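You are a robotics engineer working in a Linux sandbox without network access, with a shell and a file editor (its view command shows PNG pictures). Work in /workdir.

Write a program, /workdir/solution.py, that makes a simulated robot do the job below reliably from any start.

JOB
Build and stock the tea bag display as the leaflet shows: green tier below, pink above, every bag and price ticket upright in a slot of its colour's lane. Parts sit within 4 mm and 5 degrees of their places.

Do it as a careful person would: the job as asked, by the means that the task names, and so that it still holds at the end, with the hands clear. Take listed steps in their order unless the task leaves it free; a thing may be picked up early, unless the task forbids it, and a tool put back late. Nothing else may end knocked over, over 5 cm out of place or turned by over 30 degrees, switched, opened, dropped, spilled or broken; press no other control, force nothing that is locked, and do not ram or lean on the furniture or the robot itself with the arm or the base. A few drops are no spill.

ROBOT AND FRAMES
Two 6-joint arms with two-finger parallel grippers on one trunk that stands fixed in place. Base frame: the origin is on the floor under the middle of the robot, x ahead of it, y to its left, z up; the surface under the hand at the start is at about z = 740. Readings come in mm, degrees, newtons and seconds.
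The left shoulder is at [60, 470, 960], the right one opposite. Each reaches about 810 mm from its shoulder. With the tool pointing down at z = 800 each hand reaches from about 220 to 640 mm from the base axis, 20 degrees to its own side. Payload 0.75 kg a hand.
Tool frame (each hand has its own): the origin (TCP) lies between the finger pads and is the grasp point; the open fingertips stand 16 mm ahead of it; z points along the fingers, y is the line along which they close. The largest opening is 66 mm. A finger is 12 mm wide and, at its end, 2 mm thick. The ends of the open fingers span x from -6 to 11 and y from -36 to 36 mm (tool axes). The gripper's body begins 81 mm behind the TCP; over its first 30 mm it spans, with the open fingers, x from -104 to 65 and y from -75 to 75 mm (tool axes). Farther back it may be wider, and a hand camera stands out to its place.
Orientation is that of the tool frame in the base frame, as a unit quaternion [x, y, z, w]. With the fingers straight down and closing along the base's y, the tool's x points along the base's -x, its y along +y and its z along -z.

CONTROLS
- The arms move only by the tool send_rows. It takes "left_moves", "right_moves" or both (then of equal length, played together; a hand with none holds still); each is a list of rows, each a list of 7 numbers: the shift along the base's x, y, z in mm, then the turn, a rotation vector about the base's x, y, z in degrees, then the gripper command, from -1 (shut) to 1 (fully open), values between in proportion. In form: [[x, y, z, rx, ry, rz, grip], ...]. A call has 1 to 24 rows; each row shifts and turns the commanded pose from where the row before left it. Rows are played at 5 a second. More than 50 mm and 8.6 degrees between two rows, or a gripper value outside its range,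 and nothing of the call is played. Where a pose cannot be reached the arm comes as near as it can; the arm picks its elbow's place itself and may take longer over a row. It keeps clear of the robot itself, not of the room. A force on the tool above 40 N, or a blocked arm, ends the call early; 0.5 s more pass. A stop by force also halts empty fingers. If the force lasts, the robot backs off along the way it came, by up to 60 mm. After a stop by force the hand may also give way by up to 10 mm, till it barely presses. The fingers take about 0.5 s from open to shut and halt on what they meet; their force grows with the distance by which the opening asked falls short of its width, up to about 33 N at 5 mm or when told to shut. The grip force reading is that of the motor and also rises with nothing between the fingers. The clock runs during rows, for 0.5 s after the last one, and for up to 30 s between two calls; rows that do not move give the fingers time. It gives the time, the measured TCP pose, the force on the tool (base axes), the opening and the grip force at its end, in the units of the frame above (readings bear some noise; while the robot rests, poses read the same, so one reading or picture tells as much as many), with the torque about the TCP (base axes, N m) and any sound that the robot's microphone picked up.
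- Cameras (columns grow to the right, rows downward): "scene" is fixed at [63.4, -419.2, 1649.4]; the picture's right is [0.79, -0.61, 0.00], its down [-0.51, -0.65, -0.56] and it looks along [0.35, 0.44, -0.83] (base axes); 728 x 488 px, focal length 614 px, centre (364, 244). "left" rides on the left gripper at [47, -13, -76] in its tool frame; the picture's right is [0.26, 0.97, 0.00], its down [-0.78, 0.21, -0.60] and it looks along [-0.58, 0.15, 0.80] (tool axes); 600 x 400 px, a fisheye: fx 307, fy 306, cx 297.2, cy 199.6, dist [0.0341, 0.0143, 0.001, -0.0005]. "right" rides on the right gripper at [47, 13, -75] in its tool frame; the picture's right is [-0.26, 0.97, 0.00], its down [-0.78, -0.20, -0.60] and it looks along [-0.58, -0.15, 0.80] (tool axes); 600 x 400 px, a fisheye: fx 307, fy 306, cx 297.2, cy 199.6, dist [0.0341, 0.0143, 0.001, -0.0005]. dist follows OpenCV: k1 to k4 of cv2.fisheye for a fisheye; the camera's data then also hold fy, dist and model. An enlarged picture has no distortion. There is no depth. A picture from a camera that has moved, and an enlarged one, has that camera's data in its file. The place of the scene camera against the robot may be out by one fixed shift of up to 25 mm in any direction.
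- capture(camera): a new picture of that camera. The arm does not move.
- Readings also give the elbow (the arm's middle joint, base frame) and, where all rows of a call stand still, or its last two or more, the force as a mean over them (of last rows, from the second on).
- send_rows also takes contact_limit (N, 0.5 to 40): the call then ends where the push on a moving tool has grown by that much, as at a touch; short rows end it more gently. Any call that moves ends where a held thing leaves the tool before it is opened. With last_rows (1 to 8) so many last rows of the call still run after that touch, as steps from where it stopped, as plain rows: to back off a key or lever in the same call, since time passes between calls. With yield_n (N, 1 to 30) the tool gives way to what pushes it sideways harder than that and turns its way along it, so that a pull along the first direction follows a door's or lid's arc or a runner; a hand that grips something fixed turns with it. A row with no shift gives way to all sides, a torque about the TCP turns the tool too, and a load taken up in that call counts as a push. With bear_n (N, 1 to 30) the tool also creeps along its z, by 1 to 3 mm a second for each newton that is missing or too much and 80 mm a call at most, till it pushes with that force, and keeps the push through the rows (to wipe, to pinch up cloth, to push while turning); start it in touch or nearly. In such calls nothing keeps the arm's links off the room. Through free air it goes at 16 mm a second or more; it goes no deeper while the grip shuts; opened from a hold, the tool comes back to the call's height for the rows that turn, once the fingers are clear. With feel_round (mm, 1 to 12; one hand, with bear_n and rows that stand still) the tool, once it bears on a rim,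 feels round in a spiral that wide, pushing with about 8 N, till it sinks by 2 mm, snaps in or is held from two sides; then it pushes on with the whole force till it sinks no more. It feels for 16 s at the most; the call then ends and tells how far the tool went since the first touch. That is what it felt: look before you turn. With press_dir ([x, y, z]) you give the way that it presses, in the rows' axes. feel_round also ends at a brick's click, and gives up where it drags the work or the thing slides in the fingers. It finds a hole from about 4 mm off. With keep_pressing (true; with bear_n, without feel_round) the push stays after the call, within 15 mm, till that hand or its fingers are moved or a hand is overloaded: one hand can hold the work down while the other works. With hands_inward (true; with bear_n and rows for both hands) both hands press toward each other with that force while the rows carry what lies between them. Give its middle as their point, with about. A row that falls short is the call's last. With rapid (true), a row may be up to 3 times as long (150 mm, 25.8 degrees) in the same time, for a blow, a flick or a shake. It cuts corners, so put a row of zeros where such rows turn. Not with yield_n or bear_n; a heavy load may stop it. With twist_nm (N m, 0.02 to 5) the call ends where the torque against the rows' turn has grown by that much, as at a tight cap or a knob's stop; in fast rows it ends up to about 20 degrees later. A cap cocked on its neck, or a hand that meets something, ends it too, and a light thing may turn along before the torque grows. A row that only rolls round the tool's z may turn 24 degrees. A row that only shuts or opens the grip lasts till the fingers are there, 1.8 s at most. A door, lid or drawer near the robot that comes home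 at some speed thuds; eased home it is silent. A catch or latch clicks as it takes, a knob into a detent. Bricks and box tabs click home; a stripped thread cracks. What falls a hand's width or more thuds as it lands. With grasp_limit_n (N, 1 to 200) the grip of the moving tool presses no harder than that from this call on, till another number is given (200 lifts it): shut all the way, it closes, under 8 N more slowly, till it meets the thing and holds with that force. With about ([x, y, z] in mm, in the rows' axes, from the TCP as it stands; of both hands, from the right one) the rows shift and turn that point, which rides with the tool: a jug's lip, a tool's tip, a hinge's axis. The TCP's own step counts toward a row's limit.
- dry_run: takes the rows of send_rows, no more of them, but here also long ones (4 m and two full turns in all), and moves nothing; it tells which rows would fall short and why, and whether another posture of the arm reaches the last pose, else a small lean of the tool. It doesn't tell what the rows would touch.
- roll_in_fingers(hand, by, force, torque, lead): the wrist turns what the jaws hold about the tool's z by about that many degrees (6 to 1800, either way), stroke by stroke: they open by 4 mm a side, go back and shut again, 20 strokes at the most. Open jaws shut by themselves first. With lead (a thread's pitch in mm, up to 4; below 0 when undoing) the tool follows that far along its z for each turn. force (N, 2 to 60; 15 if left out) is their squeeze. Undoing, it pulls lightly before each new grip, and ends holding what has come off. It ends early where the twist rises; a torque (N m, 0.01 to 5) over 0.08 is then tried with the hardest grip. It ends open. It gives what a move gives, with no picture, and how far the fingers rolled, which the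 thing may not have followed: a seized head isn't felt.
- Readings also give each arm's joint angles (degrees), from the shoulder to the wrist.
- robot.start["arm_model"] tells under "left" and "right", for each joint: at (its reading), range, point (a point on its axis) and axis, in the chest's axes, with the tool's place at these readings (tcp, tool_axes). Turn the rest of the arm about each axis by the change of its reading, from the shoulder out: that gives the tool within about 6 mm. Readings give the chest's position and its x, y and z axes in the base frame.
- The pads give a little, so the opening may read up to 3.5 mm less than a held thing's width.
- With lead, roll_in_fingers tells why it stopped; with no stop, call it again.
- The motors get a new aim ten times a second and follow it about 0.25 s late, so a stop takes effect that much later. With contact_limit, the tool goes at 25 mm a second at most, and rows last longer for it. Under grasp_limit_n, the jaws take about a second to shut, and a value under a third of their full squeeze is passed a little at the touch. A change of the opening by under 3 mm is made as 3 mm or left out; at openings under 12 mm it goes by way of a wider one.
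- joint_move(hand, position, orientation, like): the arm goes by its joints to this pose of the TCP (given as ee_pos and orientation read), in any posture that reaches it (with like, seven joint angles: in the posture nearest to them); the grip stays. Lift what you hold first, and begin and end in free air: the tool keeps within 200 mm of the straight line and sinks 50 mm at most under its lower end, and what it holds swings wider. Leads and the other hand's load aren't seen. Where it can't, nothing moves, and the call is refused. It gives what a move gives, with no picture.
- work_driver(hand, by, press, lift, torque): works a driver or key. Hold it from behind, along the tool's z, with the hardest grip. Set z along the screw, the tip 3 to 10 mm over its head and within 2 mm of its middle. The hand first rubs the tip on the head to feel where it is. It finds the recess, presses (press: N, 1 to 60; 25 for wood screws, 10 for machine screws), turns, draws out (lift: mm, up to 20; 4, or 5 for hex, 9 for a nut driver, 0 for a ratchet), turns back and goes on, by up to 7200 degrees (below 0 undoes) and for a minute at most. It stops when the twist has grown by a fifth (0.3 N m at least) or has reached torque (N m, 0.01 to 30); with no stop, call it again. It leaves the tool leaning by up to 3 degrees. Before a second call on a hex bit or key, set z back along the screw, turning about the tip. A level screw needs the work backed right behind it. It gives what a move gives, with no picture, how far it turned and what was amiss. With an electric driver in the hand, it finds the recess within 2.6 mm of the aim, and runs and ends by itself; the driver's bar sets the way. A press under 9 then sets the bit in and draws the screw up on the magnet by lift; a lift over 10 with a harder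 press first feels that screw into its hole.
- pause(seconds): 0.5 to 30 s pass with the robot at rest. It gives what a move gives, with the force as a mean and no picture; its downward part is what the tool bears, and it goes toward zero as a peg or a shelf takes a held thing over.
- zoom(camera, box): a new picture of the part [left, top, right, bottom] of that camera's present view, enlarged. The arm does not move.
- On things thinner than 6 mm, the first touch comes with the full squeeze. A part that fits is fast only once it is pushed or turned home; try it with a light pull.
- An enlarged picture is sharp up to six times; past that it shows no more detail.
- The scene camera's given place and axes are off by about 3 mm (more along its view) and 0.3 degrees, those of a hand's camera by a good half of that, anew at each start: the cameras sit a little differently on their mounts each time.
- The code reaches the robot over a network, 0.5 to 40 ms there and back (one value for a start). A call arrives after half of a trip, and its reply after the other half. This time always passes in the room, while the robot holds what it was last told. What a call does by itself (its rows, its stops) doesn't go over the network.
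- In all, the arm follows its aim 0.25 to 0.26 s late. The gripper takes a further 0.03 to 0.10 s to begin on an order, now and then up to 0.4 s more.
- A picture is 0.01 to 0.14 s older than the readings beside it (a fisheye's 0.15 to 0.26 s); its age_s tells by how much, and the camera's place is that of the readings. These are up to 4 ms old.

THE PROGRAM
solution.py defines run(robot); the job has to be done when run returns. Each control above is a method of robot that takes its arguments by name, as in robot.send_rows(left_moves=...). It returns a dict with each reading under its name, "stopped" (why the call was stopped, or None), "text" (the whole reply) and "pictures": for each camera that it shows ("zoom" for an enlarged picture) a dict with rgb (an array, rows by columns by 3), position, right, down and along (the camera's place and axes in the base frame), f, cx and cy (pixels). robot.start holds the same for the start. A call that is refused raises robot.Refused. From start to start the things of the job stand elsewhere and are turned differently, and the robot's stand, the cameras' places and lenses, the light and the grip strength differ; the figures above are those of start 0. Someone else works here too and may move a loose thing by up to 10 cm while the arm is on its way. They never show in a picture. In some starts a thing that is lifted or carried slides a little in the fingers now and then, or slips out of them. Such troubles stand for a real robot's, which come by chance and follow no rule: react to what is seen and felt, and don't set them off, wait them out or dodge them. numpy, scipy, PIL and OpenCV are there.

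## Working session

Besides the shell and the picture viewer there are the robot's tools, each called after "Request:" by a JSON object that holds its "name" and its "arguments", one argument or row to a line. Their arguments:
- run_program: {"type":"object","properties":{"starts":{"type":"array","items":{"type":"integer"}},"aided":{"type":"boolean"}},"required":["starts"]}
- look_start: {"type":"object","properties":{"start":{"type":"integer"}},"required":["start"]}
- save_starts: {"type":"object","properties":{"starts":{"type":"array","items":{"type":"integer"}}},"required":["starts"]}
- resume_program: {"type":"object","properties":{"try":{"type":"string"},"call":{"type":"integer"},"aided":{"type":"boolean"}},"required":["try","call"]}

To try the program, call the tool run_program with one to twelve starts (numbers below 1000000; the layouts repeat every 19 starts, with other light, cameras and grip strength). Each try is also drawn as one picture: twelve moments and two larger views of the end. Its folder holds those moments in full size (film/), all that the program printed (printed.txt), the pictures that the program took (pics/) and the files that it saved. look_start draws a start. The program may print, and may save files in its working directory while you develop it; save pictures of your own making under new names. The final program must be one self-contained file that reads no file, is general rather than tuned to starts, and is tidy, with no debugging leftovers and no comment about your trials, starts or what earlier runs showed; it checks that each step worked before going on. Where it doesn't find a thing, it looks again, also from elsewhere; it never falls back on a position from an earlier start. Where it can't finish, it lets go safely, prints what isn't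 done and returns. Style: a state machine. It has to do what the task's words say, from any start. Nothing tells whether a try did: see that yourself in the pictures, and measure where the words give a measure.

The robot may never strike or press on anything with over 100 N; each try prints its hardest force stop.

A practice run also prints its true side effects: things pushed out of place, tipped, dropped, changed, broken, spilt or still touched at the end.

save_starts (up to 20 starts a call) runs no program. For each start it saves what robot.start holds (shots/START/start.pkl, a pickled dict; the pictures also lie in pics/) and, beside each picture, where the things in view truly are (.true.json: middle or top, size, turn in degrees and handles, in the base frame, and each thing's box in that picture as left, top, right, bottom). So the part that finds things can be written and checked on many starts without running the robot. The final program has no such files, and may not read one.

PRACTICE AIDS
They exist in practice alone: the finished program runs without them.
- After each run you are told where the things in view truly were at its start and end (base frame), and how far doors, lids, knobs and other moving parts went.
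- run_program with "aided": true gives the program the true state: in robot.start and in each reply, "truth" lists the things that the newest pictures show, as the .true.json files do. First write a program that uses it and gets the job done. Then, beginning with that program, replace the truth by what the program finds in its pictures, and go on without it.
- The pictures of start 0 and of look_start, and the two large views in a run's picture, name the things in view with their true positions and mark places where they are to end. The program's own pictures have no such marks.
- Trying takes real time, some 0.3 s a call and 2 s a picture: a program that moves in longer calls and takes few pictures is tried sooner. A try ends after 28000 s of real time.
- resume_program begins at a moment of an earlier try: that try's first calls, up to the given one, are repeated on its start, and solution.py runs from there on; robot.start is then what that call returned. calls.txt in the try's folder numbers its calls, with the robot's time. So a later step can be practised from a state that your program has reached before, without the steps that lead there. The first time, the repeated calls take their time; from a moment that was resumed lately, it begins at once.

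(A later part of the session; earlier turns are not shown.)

```bash
cd /workdir; ls runs/002_start0 runs/002_start0/*/; cat runs/002_start0/calls.txt | cut -c1-200; sed -n 2,60p runs/002_start0/printed.txt | cut -c1-600
```

```text
runs/002_start0:
calls.txt
film
film.png
pics
printed.txt
solution.py

runs/002_start0/film/:
00_0s.png
01_0s.png
02_0s.png
03_3s.png
04_3s.png
05_3s.png
06_3s.png
07_3s.png
08_3s.png
09_3s.png
10_3s.png
11_3s.png

runs/002_start0/pics/:
000_left.json
000_left.png
000_right.json
000_right.png
000_scene.json
000_scene.png
002_scene.json
002_scene.png
003_zoom.json
003_zoom.png
004_zoom.json
004_zoom.png
005_zoom.json
005_zoom.png
006_zoom.json
006_zoom.png
007_zoom.json
007_zoom.png
008_zoom.json
008_zoom.png
009_zoom.json
009_zoom.png
010_zoom.json
010_zoom.png
011_zoom.json
011_zoom.png
012_zoom.json
012_zoom.png
013_zoom.json
013_zoom.png
1 2.5 s send_rows
2 2.5 s capture
3 2.5 s zoom
4 2.6 s zoom
5 2.6 s zoom
6 2.6 s zoom
7 2.6 s zoom
8 2.6 s zoom
9 2.6 s zoom
10 2.6 s zoom
11 2.6 s zoom
12 2.6 s zoom
13 2.7 s zoom
time_s: 2.5
left_ee_pos: [323.7, 445.5, 1091.6]
left_orientation: [-0.001, 1.0, 0.0, -0.007]
left_ft_force: [5.6, -1.1, 2.7]
left_torque: [-0.06, -0.08, 0.1]
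left_opening: 66.0
left_grip_force: 0.1
left_joint angles: [5.3, -17.0, 0.0, 101.8, 0.1, 96.1, 5.4]
left_elbow: [29.1, 473.0, 1264.0]
right_ee_pos: [336.6, -454.8, 1081.1]
right_orientation: [-0.001, 1.0, 0.0, -0.016]
right_ft_force: [0.6, -0.1, -3.8]
right_torque: [-0.01, -0.08, -0.09]
right_opening: 66.0
right_grip_force: 0.1
right_joint angles: [3.0, -14.3, 0.0, 101.4, 0.1, 94.7, 2.9]
right_elbow: [44.0, -471.1, 1265.0]
left joints allow a turn about the tool's z of: [180.0, -170.0]
right joints allow a turn about the tool's z of: [170.0, -170.0]
chest position: [0.1, -0.0, 960.0]
chest axes: [[1.0, 0.0, 0.0], [0.0, 1.0, 0.0], [0.0, 0.0, 1.0]]
['stopped', 'text', 'time_s', 'left_ee_pos', 'left_orientation', 'left_ft_force', 'left_torque', 'left_opening', 'left_grip_force', 'left_joint angles', 'left_elbow', 'right_ee_pos', 'right_orientation', 'right_ft_force', 'right_torque', 'right_opening', 'right_grip_force', 'right_joint angles', 'right_elbow', "left joints allow a turn about the tool's z of", "right joints allow a turn about the tool's z of", 'chest position', 'chest axes', 'truth', 'pictures']
[]
taken
['stopped', 'text', 'taken', 'truth', 'pictures']
1.81 times; it has an f, cx and cy of its own {'position': array([  63.4, -419.2, 1649.4]), 'right': array([ 0.7897, -0.6134,  0.    ]), 'down': array([-0.507 , -0.6527, -0.5629]), 'along': array([ 0.3453,  0.4446, -0.8265]), 'f': 1110.1, 'cx': 145.3, 'cy': 441.0, 'age_s': 0.021} (488, 728, 3)
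4.44 times; it has an f, cx and cy of its own {'position': array([  63.4, -419.2, 1649.4]), 'right': array([ 0.7897, -0.6134,  0.    ]), 'down': array([-0.507 , -0.6527, -0.5629]), 'along': array([ 0.3453,  0.4446, -0.8265]), 'f': 2724.7, 'cx': 49.0, 'cy': 1082.5, 'age_s': 0.031} (488, 728, 3)
4.44 times; it has an f, cx and cy of its own {'position': array([  63.4, -419.2, 1649.4]), 'right': array([ 0.7897, -0.6134,  0.    ]), 'down': array([-0.507 , -0.6527, -0.5629]), 'along': array([ 0.3453,  0.4446, -0.8265]), 'f': 2724.7, 'cx': -217.2, 'cy': 860.7, 'age_s': 0.017} (488, 728, 3)
4.44 times; it has an f, cx and cy of its own {'position': array([  63.4, -419.2, 1649.4]), 'right': array([ 0.7897, -0.6134,  0.    ]), 'down': array([-0.507 , -0.6527, -0.5629]), 'along': array([ 0.3453,  0.4446, -0.8265]), 'f': 2724.7, 'cx': -439.0, 'cy': 638.8, 'age_s': 0.027} (488, 728, 3)
4.88 times; it has an f, cx and cy of its own {'position': array([  63.4, -419.2, 1649.4]), 'right': array([ 0.7897, -0.6134,  0.    ]), 'down': array([-0.507 , -0.6527, -0.5629]), 'along': array([ 0.3453,  0.4446, -0.8265]), 'f': 2997.1, 'cx': 90.7, 'cy': 849.1, 'age_s': 0.027} (488, 728, 3)
4.07 times; it has an f, cx and cy of its own {'position': array([  63.4, -419.2, 1649.4]), 'right': array([ 0.7897, -0.6134,  0.    ]), 'down': array([-0.507 , -0.6527, -0.5629]), 'along': array([ 0.3453,  0.4446, -0.8265]), 'f': 2497.6, 'cx': -128.1, 'cy': 463.6, 'age_s': 0.037} (488, 728, 3)
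3.05 times; it has an f, cx and cy of its own {'position': array([  63.4, -419.2, 1649.4]), 'right': array([ 0.7897, -0.6134,  0.    ]), 'down': array([-0.507 , -0.6527, -0.5629]), 'along': array([ 0.3453,  0.4446, -0.8265]), 'f': 1873.2, 'cx': 116.9, 'cy': 317.2, 'age_s': 0.024} (488, 728, 3)
2.71 times; it has an f, cx and cy of its own {'position': array([  63.4, -419.2, 1649.4]), 'right': array([ 0.7897, -0.6134,  0.    ]), 'down': array([-0.507 , -0.6527, -0.5629]), 'along': array([ 0.3453,  0.4446, -0.8265]), 'f': 1665.1, 'cx': 415.5, 'cy': 200.6, 'age_s': 0.034} (488, 728, 3)
4.07 times; it has an f, cx and cy of its own {'position': array([  63.4, -419.2, 1649.4]), 'right': array([ 0.7897, -0.6134,  0.    ]), 'down': array([-0.507 , -0.6527, -0.5629]), 'along': array([ 0.3453,  0.4446, -0.8265]), 'f': 2497.6, 'cx': -270.4, 'cy': -410.7, 'age_s': 0.044} (488, 728, 3)
6.10 times; it has an f, cx and cy of its own {'position': array([  63.4, -419.2, 1649.4]), 'right': array([ 0.7897, -0.6134,  0.    ]), 'down': array([-0.507 , -0.6527, -0.5629]), 'along': array([ 0.3453,  0.4446, -0.8265]), 'f': 3746.4, 'cx': 662.9, 'cy': 1305.4, 'age_s': 0.021} (488, 728, 3)
3.49 times; it has an f, cx and cy of its own {'position': array([  63.4, -419.2, 1649.4]), 'right': array([ 0.7897, -0.6134,  0.    ]), 'down': array([-0.507 , -0.6527, -0.5629]), 'along': array([ 0.3453,  0.4446, -0.8265]), 'f': 2140.8, 'cx': -22.9, 'cy': -20.9, 'age_s': 0.018} (488, 728, 3)
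[{"name": "green rack tier", "centre": [539.0, 53.0, 761.0], "size": [321.0, 131.0, 43.0], "yaw": -88.0, "tilt": 0, "foot_top_z": [740.0, 783.0]}, {"name": "pink rack tier", "centre": [365.0, 39.0, 761.0], "size": [321.0, 131.0, 43.0], "yaw": -91.0, "tilt": 0, "foot_top_z": [740.0, 783.0]}, {"name": "yellow-tagged tea bag", "centre": [355.0, 312.0, 799.0], "size": [72.0, 16.0, 107.0], "yaw": -90.0, "tilt": 0, "foot_top_z": [746.0, 853.0]}, {"name": "red-tagged tea bag", "centre": [401.0, 312.0, 799.0], "size": [72.0, 16.0, 107.0], "yaw": -90.0, "tilt": 0, "foot_top_z": [746.0, 853.0]}, {"name"
```

View /workdir/runs/002_start0/pics/003_zoom.png

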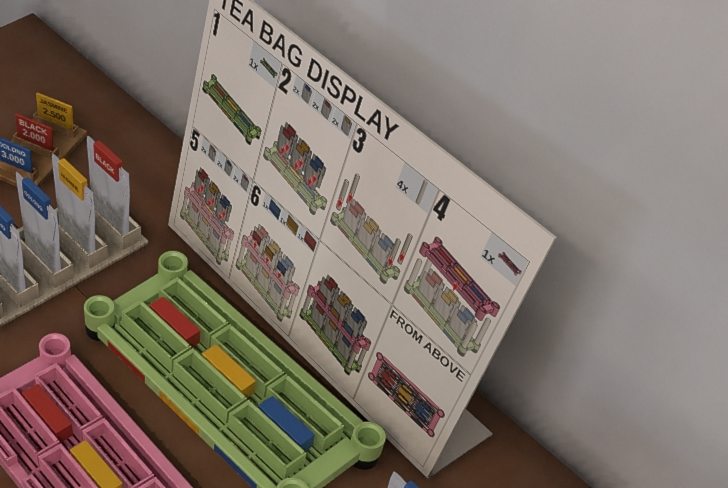

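```bash
cd /workdir; cat > mont.py <<'E'
import sys
from PIL import Image
def mont(files,out,cols=2,scale=1.0):
    ims=[Image.open(f).convert('RGB') for f in files]
    if scale!=1: ims=[i.resize((int(i.width*scale),int(i.height*scale)),Image.LANCZOS) for i in ims]
    w=max(i.width for i in ims);h=max(i.height for i in ims)
    rows=(len(ims)+cols-1)//cols
    M=Image.new('RGB',(w*cols,h*rows))
    for j,im in enumerate(ims): M.paste(im,(w*(j%cols),h*(j//cols)))
    M.save(out)
if __name__=='__main__':
    mont(sys.argv[4:],sys.argv[1],int(sys.argv[2]),float(sys.argv[3]))
E
P=runs/002_start0/pics; python3 mont.py pics/a.png 2 1 $P/009_zoom.png $P/010_zoom.png $P/011_zoom.png $P/012_zoom.png $P/013_zoom.png $P/002_scene.png
```

```text
(no output)
```

View /workdir/pics/a.png

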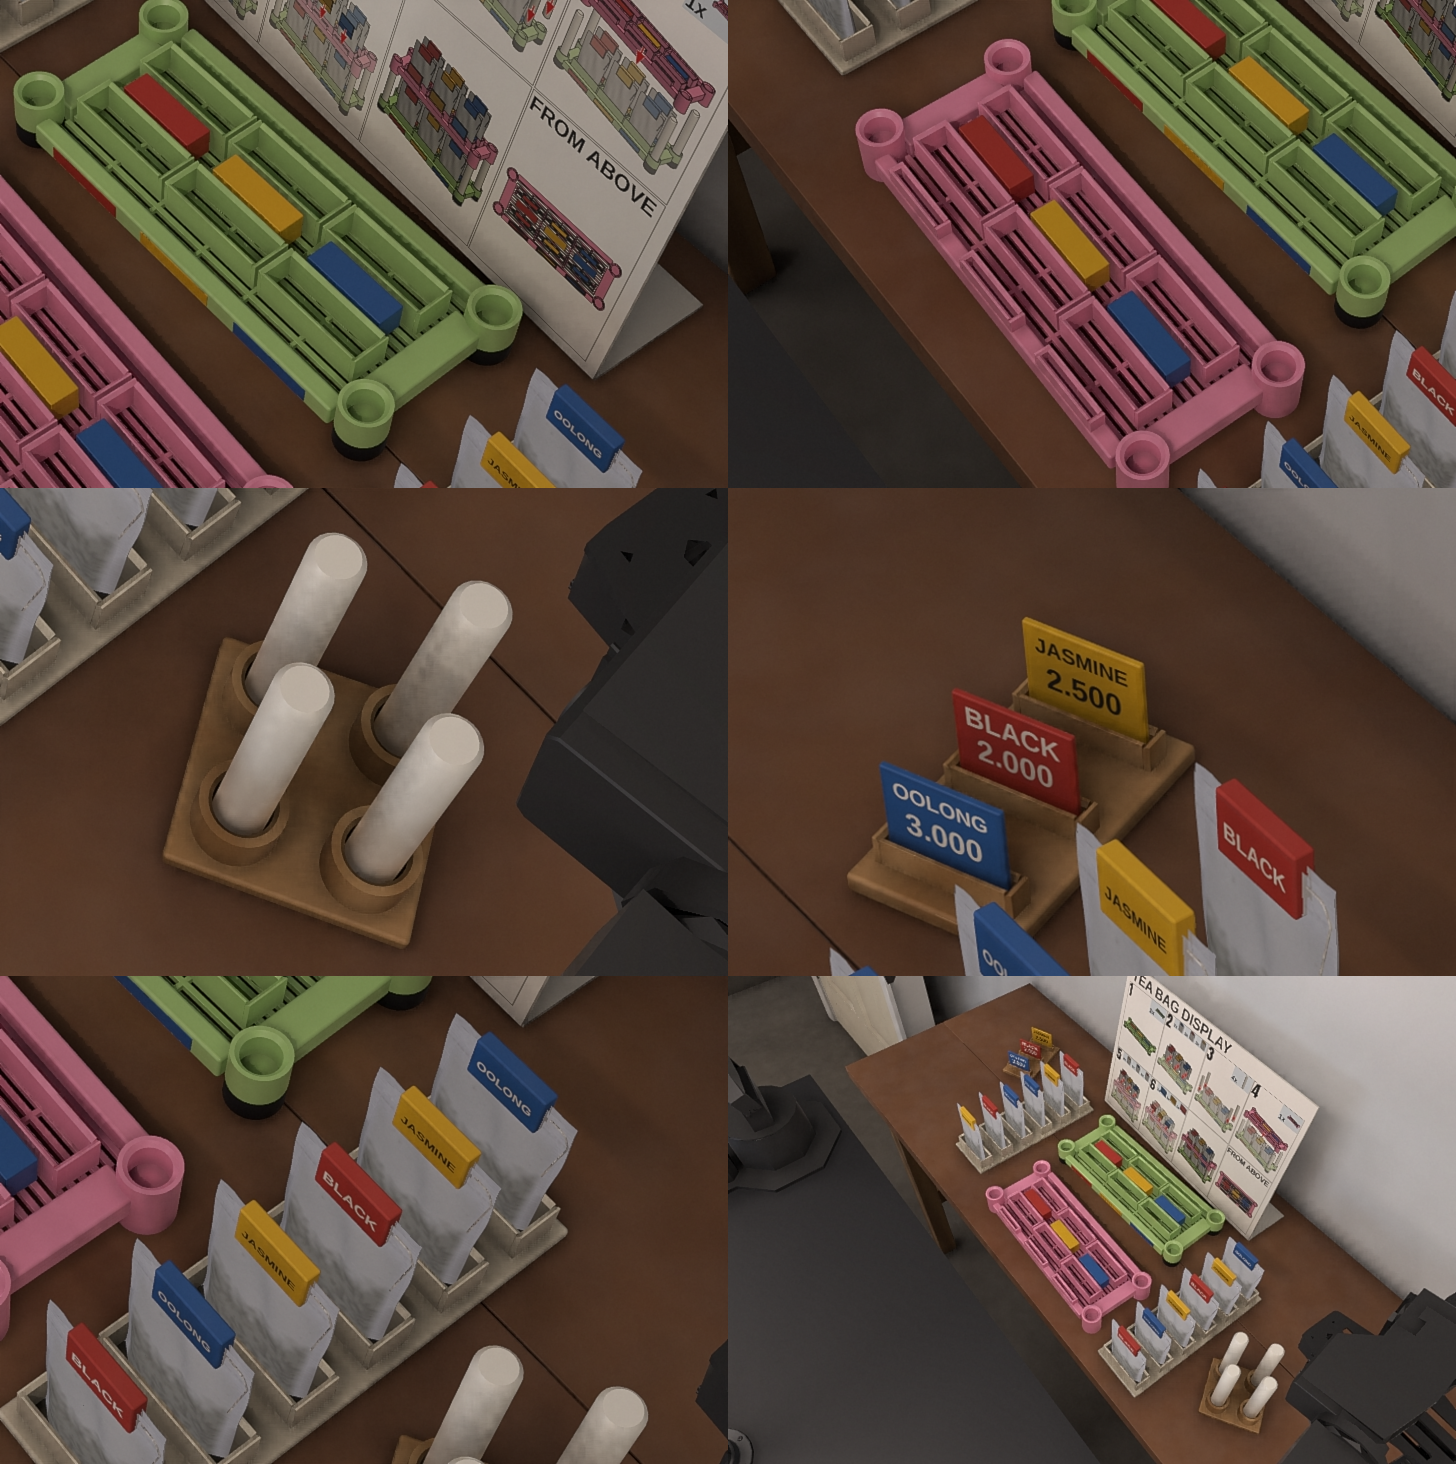

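```bash
cd /workdir; cat > solution.py <<'E'
import numpy as np, json
from scipy.spatial.transform import Rotation as Rot
D=np.array([[-1,0,0],[0,1,0],[0,0,-1.]])
def run(robot):
    st=robot.start
    cmd={h:[np.array(st[h+'_ee_pos']),Rot.from_quat(st[h+'_orientation'])] for h in('left','right')}
    def go(h,p,R,g=1):
        p0,R0=cmd[h]; R=Rot.from_matrix(R); d=np.array(p)-p0; w=(R*R0.inv()).as_rotvec(degrees=True)
        n=int(max(np.ceil(np.linalg.norm(d)/35),np.ceil(np.linalg.norm(w)/7),1))
        rows=[[*(d/n),*(w/n),g]]*n+[[0,0,0,0,0,0,g]]*2
        r=robot.send_rows(**{h+'_moves':rows}); cmd[h]=[np.array(p,float),R]
        print(h,p,r[h+'_ee_pos'],(Rot.from_quat(r[h+'_orientation'])*R.inv()).as_rotvec(degrees=True).round(1),r[h+'_ft_force'],r['stopped'],r['time_s'])
        return r
    def ry(a): return Rot.from_euler('y',a,degrees=True).as_matrix()
    def rz(a): return Rot.from_euler('z',a,degrees=True).as_matrix()
    go('left',[320,420,1050],D)
    go('right',[400,40,960],rz(15)@ry(-25)@D)
    robot.capture(camera='right')
    for box in ([100,100,500,400],[150,150,300,260],[290,150,440,260],[150,250,300,360],[290,250,440,360]):
        robot.zoom(camera='right',box=box)
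    go('right',[500,40,900],ry(20)@D)
    robot.capture(camera='right')
    robot.capture(camera='scene')
    go('right',[330,40,900],ry(20)@D)
    robot.capture(camera='right')
    go('right',[500,0,860],D)
    robot.capture(camera='right')
    go('right',[500,0,860],rz(90)@D)
    robot.capture(camera='right')
    robot.capture(camera='scene')
    go('right',[500,0,860],rz(90)@D,-1)
    robot.capture(camera='right')
E
```

```text
(no output)
```

Request:
{"name": "run_program", "arguments": {
  "starts": [0]
}}

```text
start 0: the program ran to its end; ended at 15 s after 20 calls; force stops 0; side effects: none; picture: runs/003_start0/film.png
truly, at the start (base frame, mm): green rack tier middle [539.0, 53.0, 761.0], turned -88.0 degrees; pink rack tier middle [365.0, 39.0, 761.0], turned -91.0 degrees; yellow-tagged tea bag middle [355.0, 312.0, 799.0], turned -90.0 degrees; red-tagged tea bag middle [401.0, 312.0, 799.0], turned -90.0 degrees; blue-tagged tea bag middle [447.0, 312.0, 799.0], turned -90.0 degrees; blue-tagged tea bag middle [493.0, 312.0, 799.0], turned -90.0 degrees; yellow-tagged tea bag middle [539.0, 312.0, 799.0], turned -90.0 degrees; red-tagged tea bag middle [585.0, 312.0, 799.0], turned -90.0 degrees; red-tagged tea bag middle [310.0, -192.0, 799.0], turned -91.0 degrees; blue-tagged tea bag middle [356.0, -193.0, 799.0], turned -91.0 degrees; yellow-tagged tea bag middle [402.0, -193.0, 799.0], turned -91.0 degrees; red-tagged tea bag middle [448.0, -194.0, 799.0], turned -91.0 degrees; yellow-tagged tea bag middle [494.0, -195.0, 799.0], turned -91.0 degrees; blue-tagged tea bag middle [540.0, -195.0, 799.0], turned -91.0 degrees; rack post middle [378.0, -319.0, 815.0], turned -58.0 degrees; rack post middle [418.0, -294.0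, 815.0], turned -58.0 degrees
truly, at the end (base frame, mm): green rack tier middle [539.0, 53.0, 761.0], turned -88.0 degrees; pink rack tier middle [365.0, 39.0, 761.0], turned -91.0 degrees; yellow-tagged tea bag middle [355.0, 312.0, 799.0], turned -90.0 degrees; red-tagged tea bag middle [401.0, 312.0, 799.0], turned -90.0 degrees; blue-tagged tea bag middle [447.0, 312.0, 799.0], turned -90.0 degrees; blue-tagged tea bag middle [493.0, 312.0, 799.0], turned -90.0 degrees; yellow-tagged tea bag middle [539.0, 312.0, 799.0], turned -90.0 degrees; red-tagged tea bag middle [585.0, 312.0, 799.0], turned -90.0 degrees; red-tagged tea bag middle [310.0, -192.0, 799.0], turned -91.0 degrees; blue-tagged tea bag middle [356.0, -193.0, 799.0], turned -91.0 degrees; yellow-tagged tea bag middle [402.0, -193.0, 799.0], turned -91.0 degrees; red-tagged tea bag middle [448.0, -194.0, 799.0], turned -91.0 degrees; yellow-tagged tea bag middle [494.0, -195.0, 799.0], turned -91.0 degrees; blue-tagged tea bag middle [540.0, -195.0, 799.0], turned -91.0 degrees; rack post middle [378.0, -319.0, 815.0], turned -58.0 degrees; rack post middle [418.0, -294.0, 815.0], turned -58.0 degrees
left [320, 420, 1050] [320.1, 417.9, 1055.0] [-0.8  0.   0. ] [4.7, -2.1, 1.4] None 2.5
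right [400, 40, 960] [398.8, 34.9, 955.3] [-0.1  0.6 -0.2] [-6.8, -12.3, -2.5] None 4.5
right [500, 40, 900] [418.1, 36.8, 944.3] [  4.7 -35.8  11.4] [-4.9, -6.8, -0.3] None 5.5
right [330, 40, 900] [246.9, 36.8, 934.1] [  4.  -35.6  12.3] [3.3, 12.6, -0.8] None 7.5
right [500, 0, 860] [418.4, -0.8, 910.1] [  0.8 -35.8  13. ] [1.3, -0.4, 2.7] None 9.6
right [500, 0, 860] [414.2, -2.5, 905.4] [35.7  2.9 12.5] [-8.0, -6.5, 1.2] None 13.1
right [500, 0, 860] [413.9, -2.4, 905.5] [35.7  3.1 12.8] [-5.7, -5.1, 0.2] None 14.9
```

```bash
cd /workdir; P=runs/003_start0/pics; ls $P | grep png; cat runs/003_start0/calls.txt; python3 mont.py pics/a.png 2 1 $P/003_right.png $P/00[4-8]_zoom.png;  python3 mont.py pics/b.png 2 1 $P/01*png $P/02*png
```

```text
000_left.png
000_right.png
000_scene.png
003_right.png
004_zoom.png
005_zoom.png
006_zoom.png
007_zoom.png
008_zoom.png
011_right.png
012_scene.png
014_right.png
016_right.png
019_right.png
020_scene.png
022_right.png
1 2.5 s send_rows
2 4.5 s send_rows
3 4.5 s capture
4 4.5 s zoom
5 4.5 s zoom
6 4.5 s zoom
7 4.5 s zoom
8 4.5 s zoom
9 5.5 s send_rows
10 5.5 s capture
11 5.5 s capture
12 7.5 s send_rows
13 7.5 s capture
14 9.6 s send_rows
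15 9.6 s capture
16 13.1 s send_rows
17 13.2 s capture
18 13.2 s capture
19 14.9 s send_rows
20 14.9 s capture
```

View /workdir/pics/a.png

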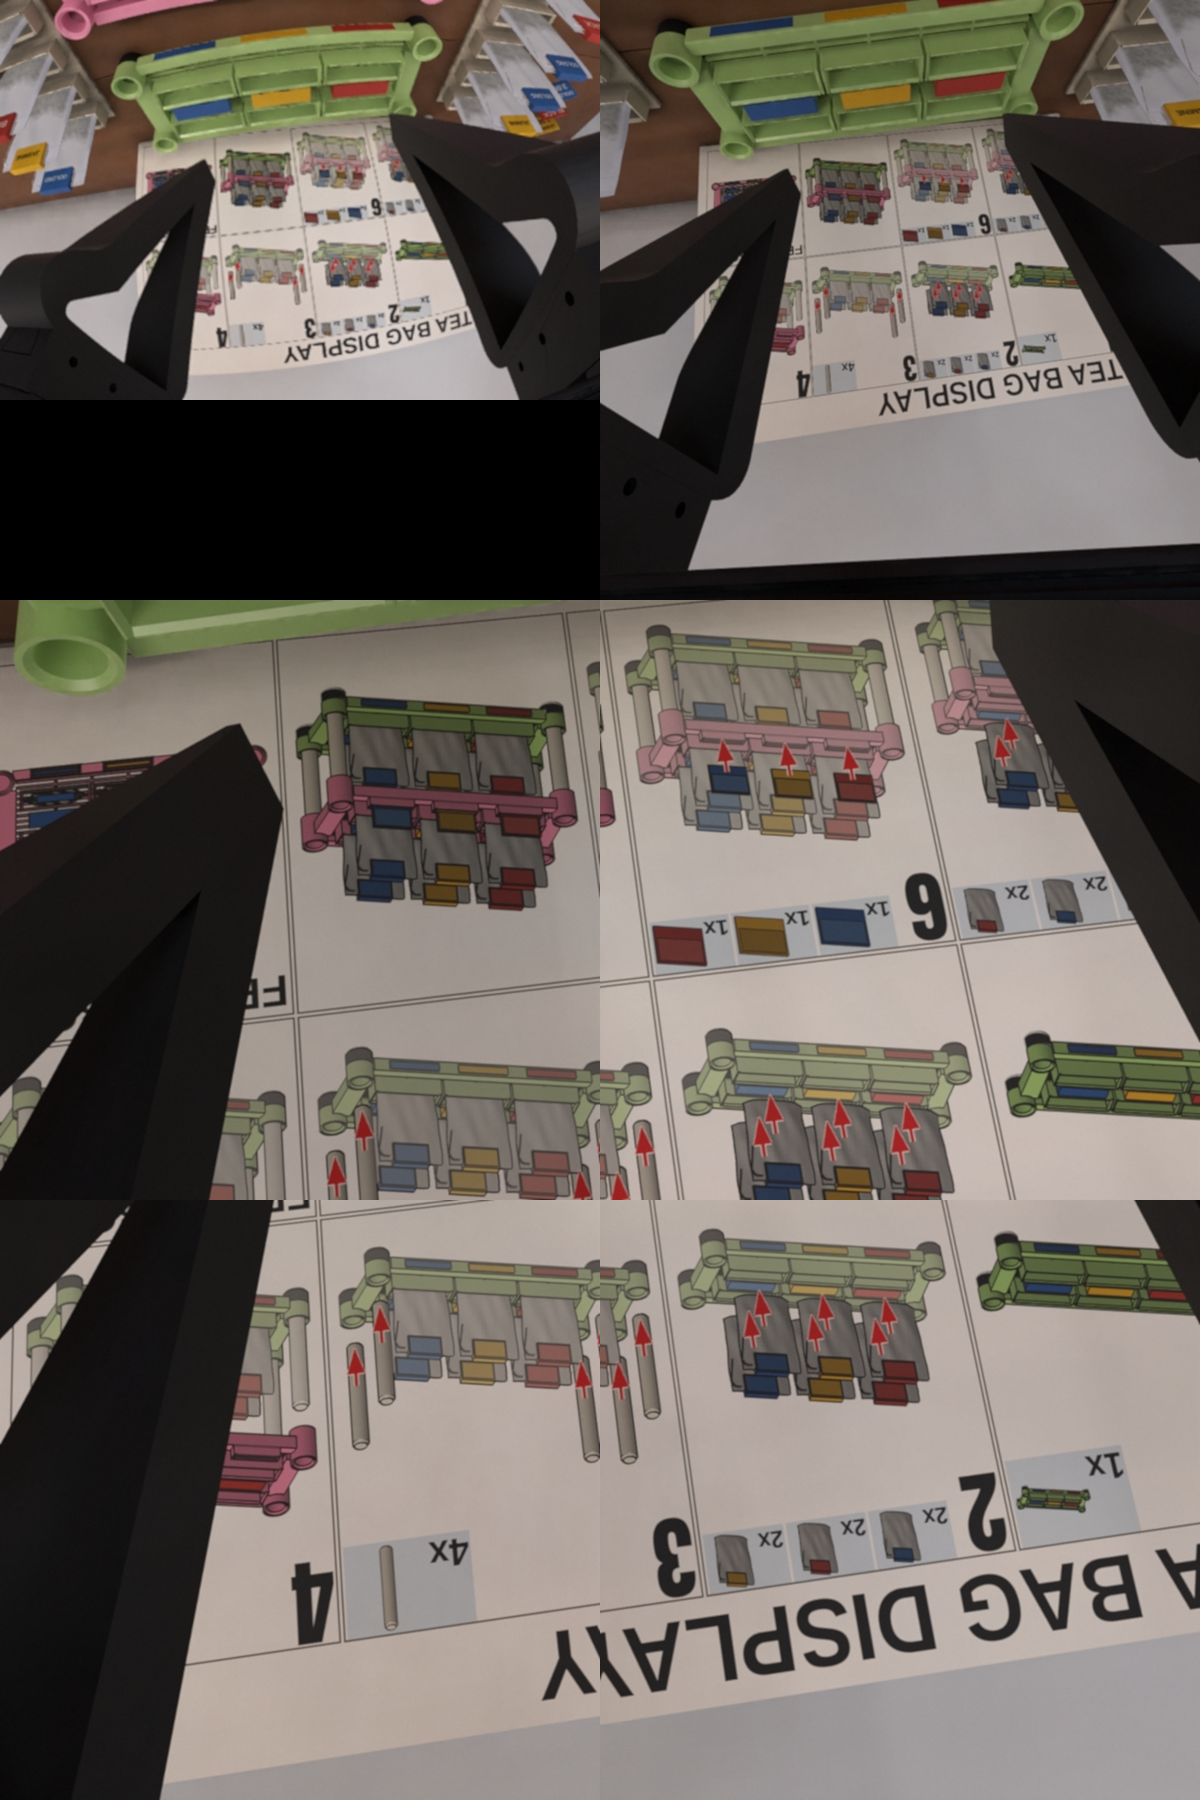

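View /workdir/pics/b.png

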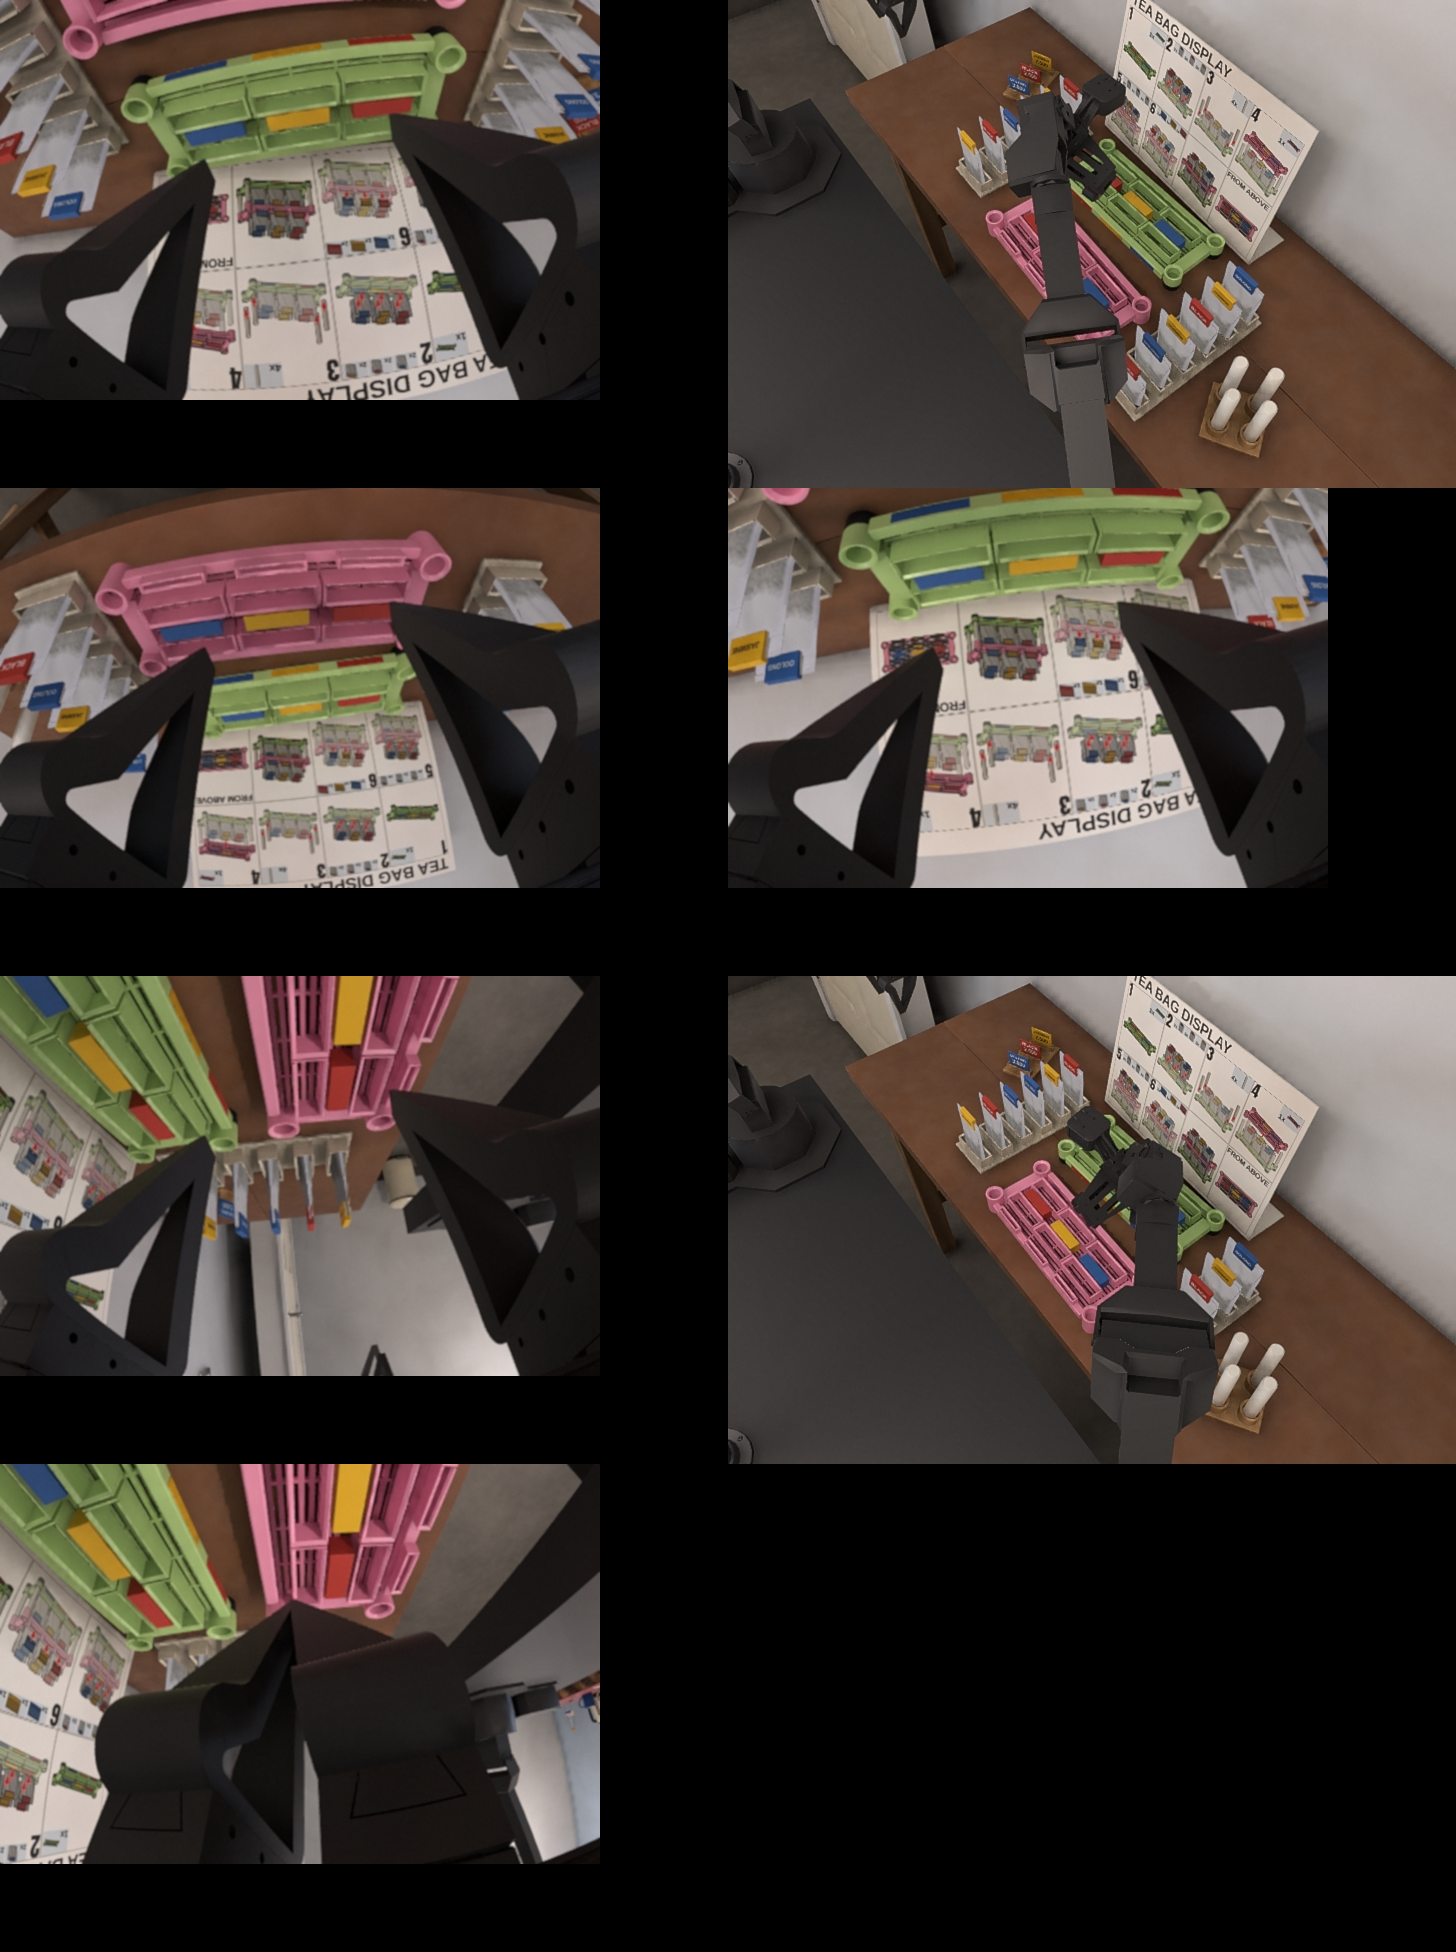

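```bash
cd /workdir
cat > solution.py <<'E'
import numpy as np, json, pickle
def run(robot):
    st=robot.start
    l=np.array([250,560,1120])-st['left_ee_pos']; r=np.array([250,-560,1120])-st['right_ee_pos']
    n=14
    rr=robot.send_rows(left_moves=[[*(l/n),0,0,0,1]]*n,right_moves=[[*(r/n),0,0,0,1]]*n)
    c=robot.capture(camera='scene'); T=c['truth']; p=c['pictures']['scene']
    def px(P):
        d=np.array(P)-p['position']; z=d@p['along']
        return np.array([p['cx']+p['f']*(d@p['right'])/z,p['cy']+p['f']*(d@p['down'])/z]),z
    def zoom(P,rad):
        u,z=px(P); h=rad*p['f']/z
        b=[u[0]-1.49*h,u[1]-h,u[0]+1.49*h,u[1]+h]
        b=[int(max(b[0],0)),int(max(b[1],0)),int(min(b[2],728)),int(min(b[3],488))]
        try: robot.zoom(camera='scene',box=b)
        except robot.Refused as e: print(e)
    g=[t for t in T if t['name'].startswith('green')][0]['centre']
    k=[t for t in T if t['name'].startswith('pink')][0]['centre']
    zoom(g,160); zoom(k,160)
    B=np.array([t['centre'] for t in T if 'bag' in t['name']])
    L=B[B[:,1]>g[1]].mean(0); R=B[B[:,1]<g[1]].mean(0)
    zoom(L,150); zoom(R,150)
    zoom(np.mean([t['centre'] for t in T if 'post' in t['name']],0)+[0,-24,0],100)
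    zoom([L[0]+30,L[1]+130,760],130)
    json.dump(T,open('truth.json','w'))
E
```

```text
(no output)
```

Request:
{"name": "run_program", "arguments": {
  "starts": [1,2,3],
  "aided": true
}}

```text
start 1: the program ran to its end; ended at 4 s after 8 calls; force stops 0; side effects: none; picture: runs/004_start1/film.png
truly, at the start (base frame, mm): green rack tier middle [531.0, -35.0, 761.0], turned -85.0 degrees; pink rack tier middle [352.0, -31.0, 761.0], turned -90.0 degrees; yellow-tagged tea bag middle [325.0, 200.0, 799.0], turned -86.0 degrees; red-tagged tea bag middle [371.0, 204.0, 799.0], turned -86.0 degrees; blue-tagged tea bag middle [417.0, 207.0, 799.0], turned -86.0 degrees; blue-tagged tea bag middle [463.0, 211.0, 799.0], turned -86.0 degrees; yellow-tagged tea bag middle [509.0, 214.0, 799.0], turned -86.0 degrees; red-tagged tea bag middle [555.0, 218.0, 799.0], turned -86.0 degrees; red-tagged tea bag middle [348.0, -289.0, 799.0], turned -89.0 degrees; blue-tagged tea bag middle [394.0, -288.0, 799.0], turned -89.0 degrees; yellow-tagged tea bag middle [440.0, -287.0, 799.0], turned -89.0 degrees; red-tagged tea bag middle [486.0, -286.0, 799.0], turned -89.0 degrees; yellow-tagged tea bag middle [532.0, -285.0, 799.0], turned -89.0 degrees; blue-tagged tea bag middle [578.0, -284.0, 799.0], turned -89.0 degrees; rack post middle [564.0, -415.0, 815.0], turned -99.0 degrees; rack post middle [612.0, -422.0, 815.0], turned -99.0 degrees
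truly, at the end (base frame, mm): green rack tier middle [531.0, -35.0, 761.0], turned -85.0 degrees; pink rack tier middle [352.0, -31.0, 761.0], turned -90.0 degrees; yellow-tagged tea bag middle [325.0, 200.0, 799.0], turned -86.0 degrees; red-tagged tea bag middle [371.0, 204.0, 799.0], turned -86.0 degrees; blue-tagged tea bag middle [417.0, 207.0, 799.0], turned -86.0 degrees; blue-tagged tea bag middle [463.0, 211.0, 799.0], turned -86.0 degrees; yellow-tagged tea bag middle [509.0, 214.0, 799.0], turned -86.0 degrees; red-tagged tea bag middle [555.0, 218.0, 799.0], turned -86.0 degrees; red-tagged tea bag middle [348.0, -289.0, 799.0], turned -89.0 degrees; blue-tagged tea bag middle [394.0, -288.0, 799.0], turned -89.0 degrees; yellow-tagged tea bag middle [440.0, -287.0, 799.0], turned -89.0 degrees; red-tagged tea bag middle [486.0, -286.0, 799.0], turned -89.0 degrees; yellow-tagged tea bag middle [532.0, -285.0, 799.0], turned -89.0 degrees; blue-tagged tea bag middle [578.0, -284.0, 799.0], turned -89.0 degrees; rack post middle [564.0, -415.0, 815.0], turned -99.0 degrees; rack post middle [612.0, -422.0, 815.0], turned -99.0 degrees

start 2: the program ran to its end; ended at 3 s after 8 calls; force stops 0; side effects: none; picture: runs/004_start2/film.png
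truly, at the start (base frame, mm): green rack tier middle [538.0, -13.0, 761.0], turned -87.0 degrees; pink rack tier middle [362.0, -2.0, 761.0], turned -86.0 degrees; yellow-tagged tea bag middle [333.0, 260.0, 799.0], turned -93.0 degrees; red-tagged tea bag middle [379.0, 257.0, 799.0], turned -93.0 degrees; blue-tagged tea bag middle [425.0, 255.0, 799.0], turned -93.0 degrees; blue-tagged tea bag middle [471.0, 253.0, 799.0], turned -93.0 degrees; yellow-tagged tea bag middle [517.0, 251.0, 799.0], turned -93.0 degrees; red-tagged tea bag middle [563.0, 249.0, 799.0], turned -93.0 degrees; red-tagged tea bag middle [361.0, -252.0, 799.0], turned -88.0 degrees; blue-tagged tea bag middle [407.0, -251.0, 799.0], turned -88.0 degrees; yellow-tagged tea bag middle [453.0, -249.0, 799.0], turned -88.0 degrees; red-tagged tea bag middle [499.0, -248.0, 799.0], turned -88.0 degrees; yellow-tagged tea bag middle [545.0, -246.0, 799.0], turned -88.0 degrees; blue-tagged tea bag middle [591.0, -245.0, 799.0], turned -88.0 degrees; rack post middle [441.0, -345.0, 815.0], turned -89.0 degrees; rack post middle [489.0, -345.0, 815.0], turned -89.0 degrees
truly, at the end (base frame, mm): green rack tier middle [538.0, -13.0, 761.0], turned -87.0 degrees; pink rack tier middle [362.0, -2.0, 761.0], turned -86.0 degrees; yellow-tagged tea bag middle [333.0, 260.0, 799.0], turned -93.0 degrees; red-tagged tea bag middle [379.0, 257.0, 799.0], turned -93.0 degrees; blue-tagged tea bag middle [425.0, 255.0, 799.0], turned -93.0 degrees; blue-tagged tea bag middle [471.0, 253.0, 799.0], turned -93.0 degrees; yellow-tagged tea bag middle [517.0, 251.0, 799.0], turned -93.0 degrees; red-tagged tea bag middle [563.0, 249.0, 799.0], turned -93.0 degrees; red-tagged tea bag middle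 [361.0, -252.0, 799.0], turned -88.0 degrees; blue-tagged tea bag middle [407.0, -251.0, 799.0], turned -88.0 degrees; yellow-tagged tea bag middle [453.0, -249.0, 799.0], turned -88.0 degrees; red-tagged tea bag middle [499.0, -248.0, 799.0], turned -88.0 degrees; yellow-tagged tea bag middle [545.0, -246.0, 799.0], turned -88.0 degrees; blue-tagged tea bag middle [591.0, -245.0, 799.0], turned -88.0 degrees; rack post middle [441.0, -345.0, 815.0], turned -89.0 degrees; rack post middle [489.0, -345.0, 815.0], turned -89.0 degrees

start 3: the program ran to its end; ended at 3 s after 8 calls; force stops 0; side effects: none; picture: runs/004_start3/film.png
truly, at the start (base frame, mm): green rack tier middle [570.0, -67.0, 761.0], turned -89.0 degrees; pink rack tier middle [409.0, -41.0, 761.0], turned -92.0 degrees; yellow-tagged tea bag middle [391.0, 195.0, 799.0], turned -87.0 degrees; red-tagged tea bag middle [437.0, 198.0, 799.0], turned -87.0 degrees; blue-tagged tea bag middle [483.0, 200.0, 799.0], turned -87.0 degrees; blue-tagged tea bag middle [529.0, 203.0, 799.0], turned -87.0 degrees; yellow-tagged tea bag middle [575.0, 205.0, 799.0], turned -87.0 degrees; red-tagged tea bag middle [621.0, 208.0, 799.0], turned -87.0 degrees; red-tagged tea bag middle [375.0, -300.0, 799.0], turned -89.0 degrees; blue-tagged tea bag middle [421.0, -299.0, 799.0], turned -89.0 degrees; yellow-tagged tea bag middle [467.0, -297.0, 799.0], turned -89.0 degrees; red-tagged tea bag middle [513.0, -296.0, 799.0], turned -89.0 degrees; yellow-tagged tea bag middle [559.0, -295.0, 799.0], turned -89.0 degrees; blue-tagged tea bag middle [605.0, -294.0, 799.0], turned -89.0 degrees; rack post middle [592.0, -436.0, 815.0], turned -98.0 degrees; rack post middle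 [640.0, -442.0, 815.0], turned -98.0 degrees
truly, at the end (base frame, mm): green rack tier middle [570.0, -67.0, 761.0], turned -89.0 degrees; pink rack tier middle [409.0, -41.0, 761.0], turned -92.0 degrees; yellow-tagged tea bag middle [391.0, 195.0, 799.0], turned -87.0 degrees; red-tagged tea bag middle [437.0, 198.0, 799.0], turned -87.0 degrees; blue-tagged tea bag middle [483.0, 200.0, 799.0], turned -87.0 degrees; blue-tagged tea bag middle [529.0, 203.0, 799.0], turned -87.0 degrees; yellow-tagged tea bag middle [575.0, 205.0, 799.0], turned -87.0 degrees; red-tagged tea bag middle [621.0, 208.0, 799.0], turned -87.0 degrees; red-tagged tea bag middle [375.0, -300.0, 799.0], turned -89.0 degrees; blue-tagged tea bag middle [421.0, -299.0, 799.0], turned -89.0 degrees; yellow-tagged tea bag middle [467.0, -297.0, 799.0], turned -89.0 degrees; red-tagged tea bag middle [513.0, -296.0, 799.0], turned -89.0 degrees; yellow-tagged tea bag middle [559.0, -295.0, 799.0], turned -89.0 degrees; blue-tagged tea bag middle [605.0, -294.0, 799.0], turned -89.0 degrees; rack post middle [592.0, -436.0, 815.0], turned -98.0 degrees; rack post middle [640.0, -442.0, 815.0], turned -98.0 degrees
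```

```bash
cd /workdir; python3 mont.py pics/a.png 2 1 runs/004_start1/pics/00[3-8]_zoom.png
```

```text
(no output)
```

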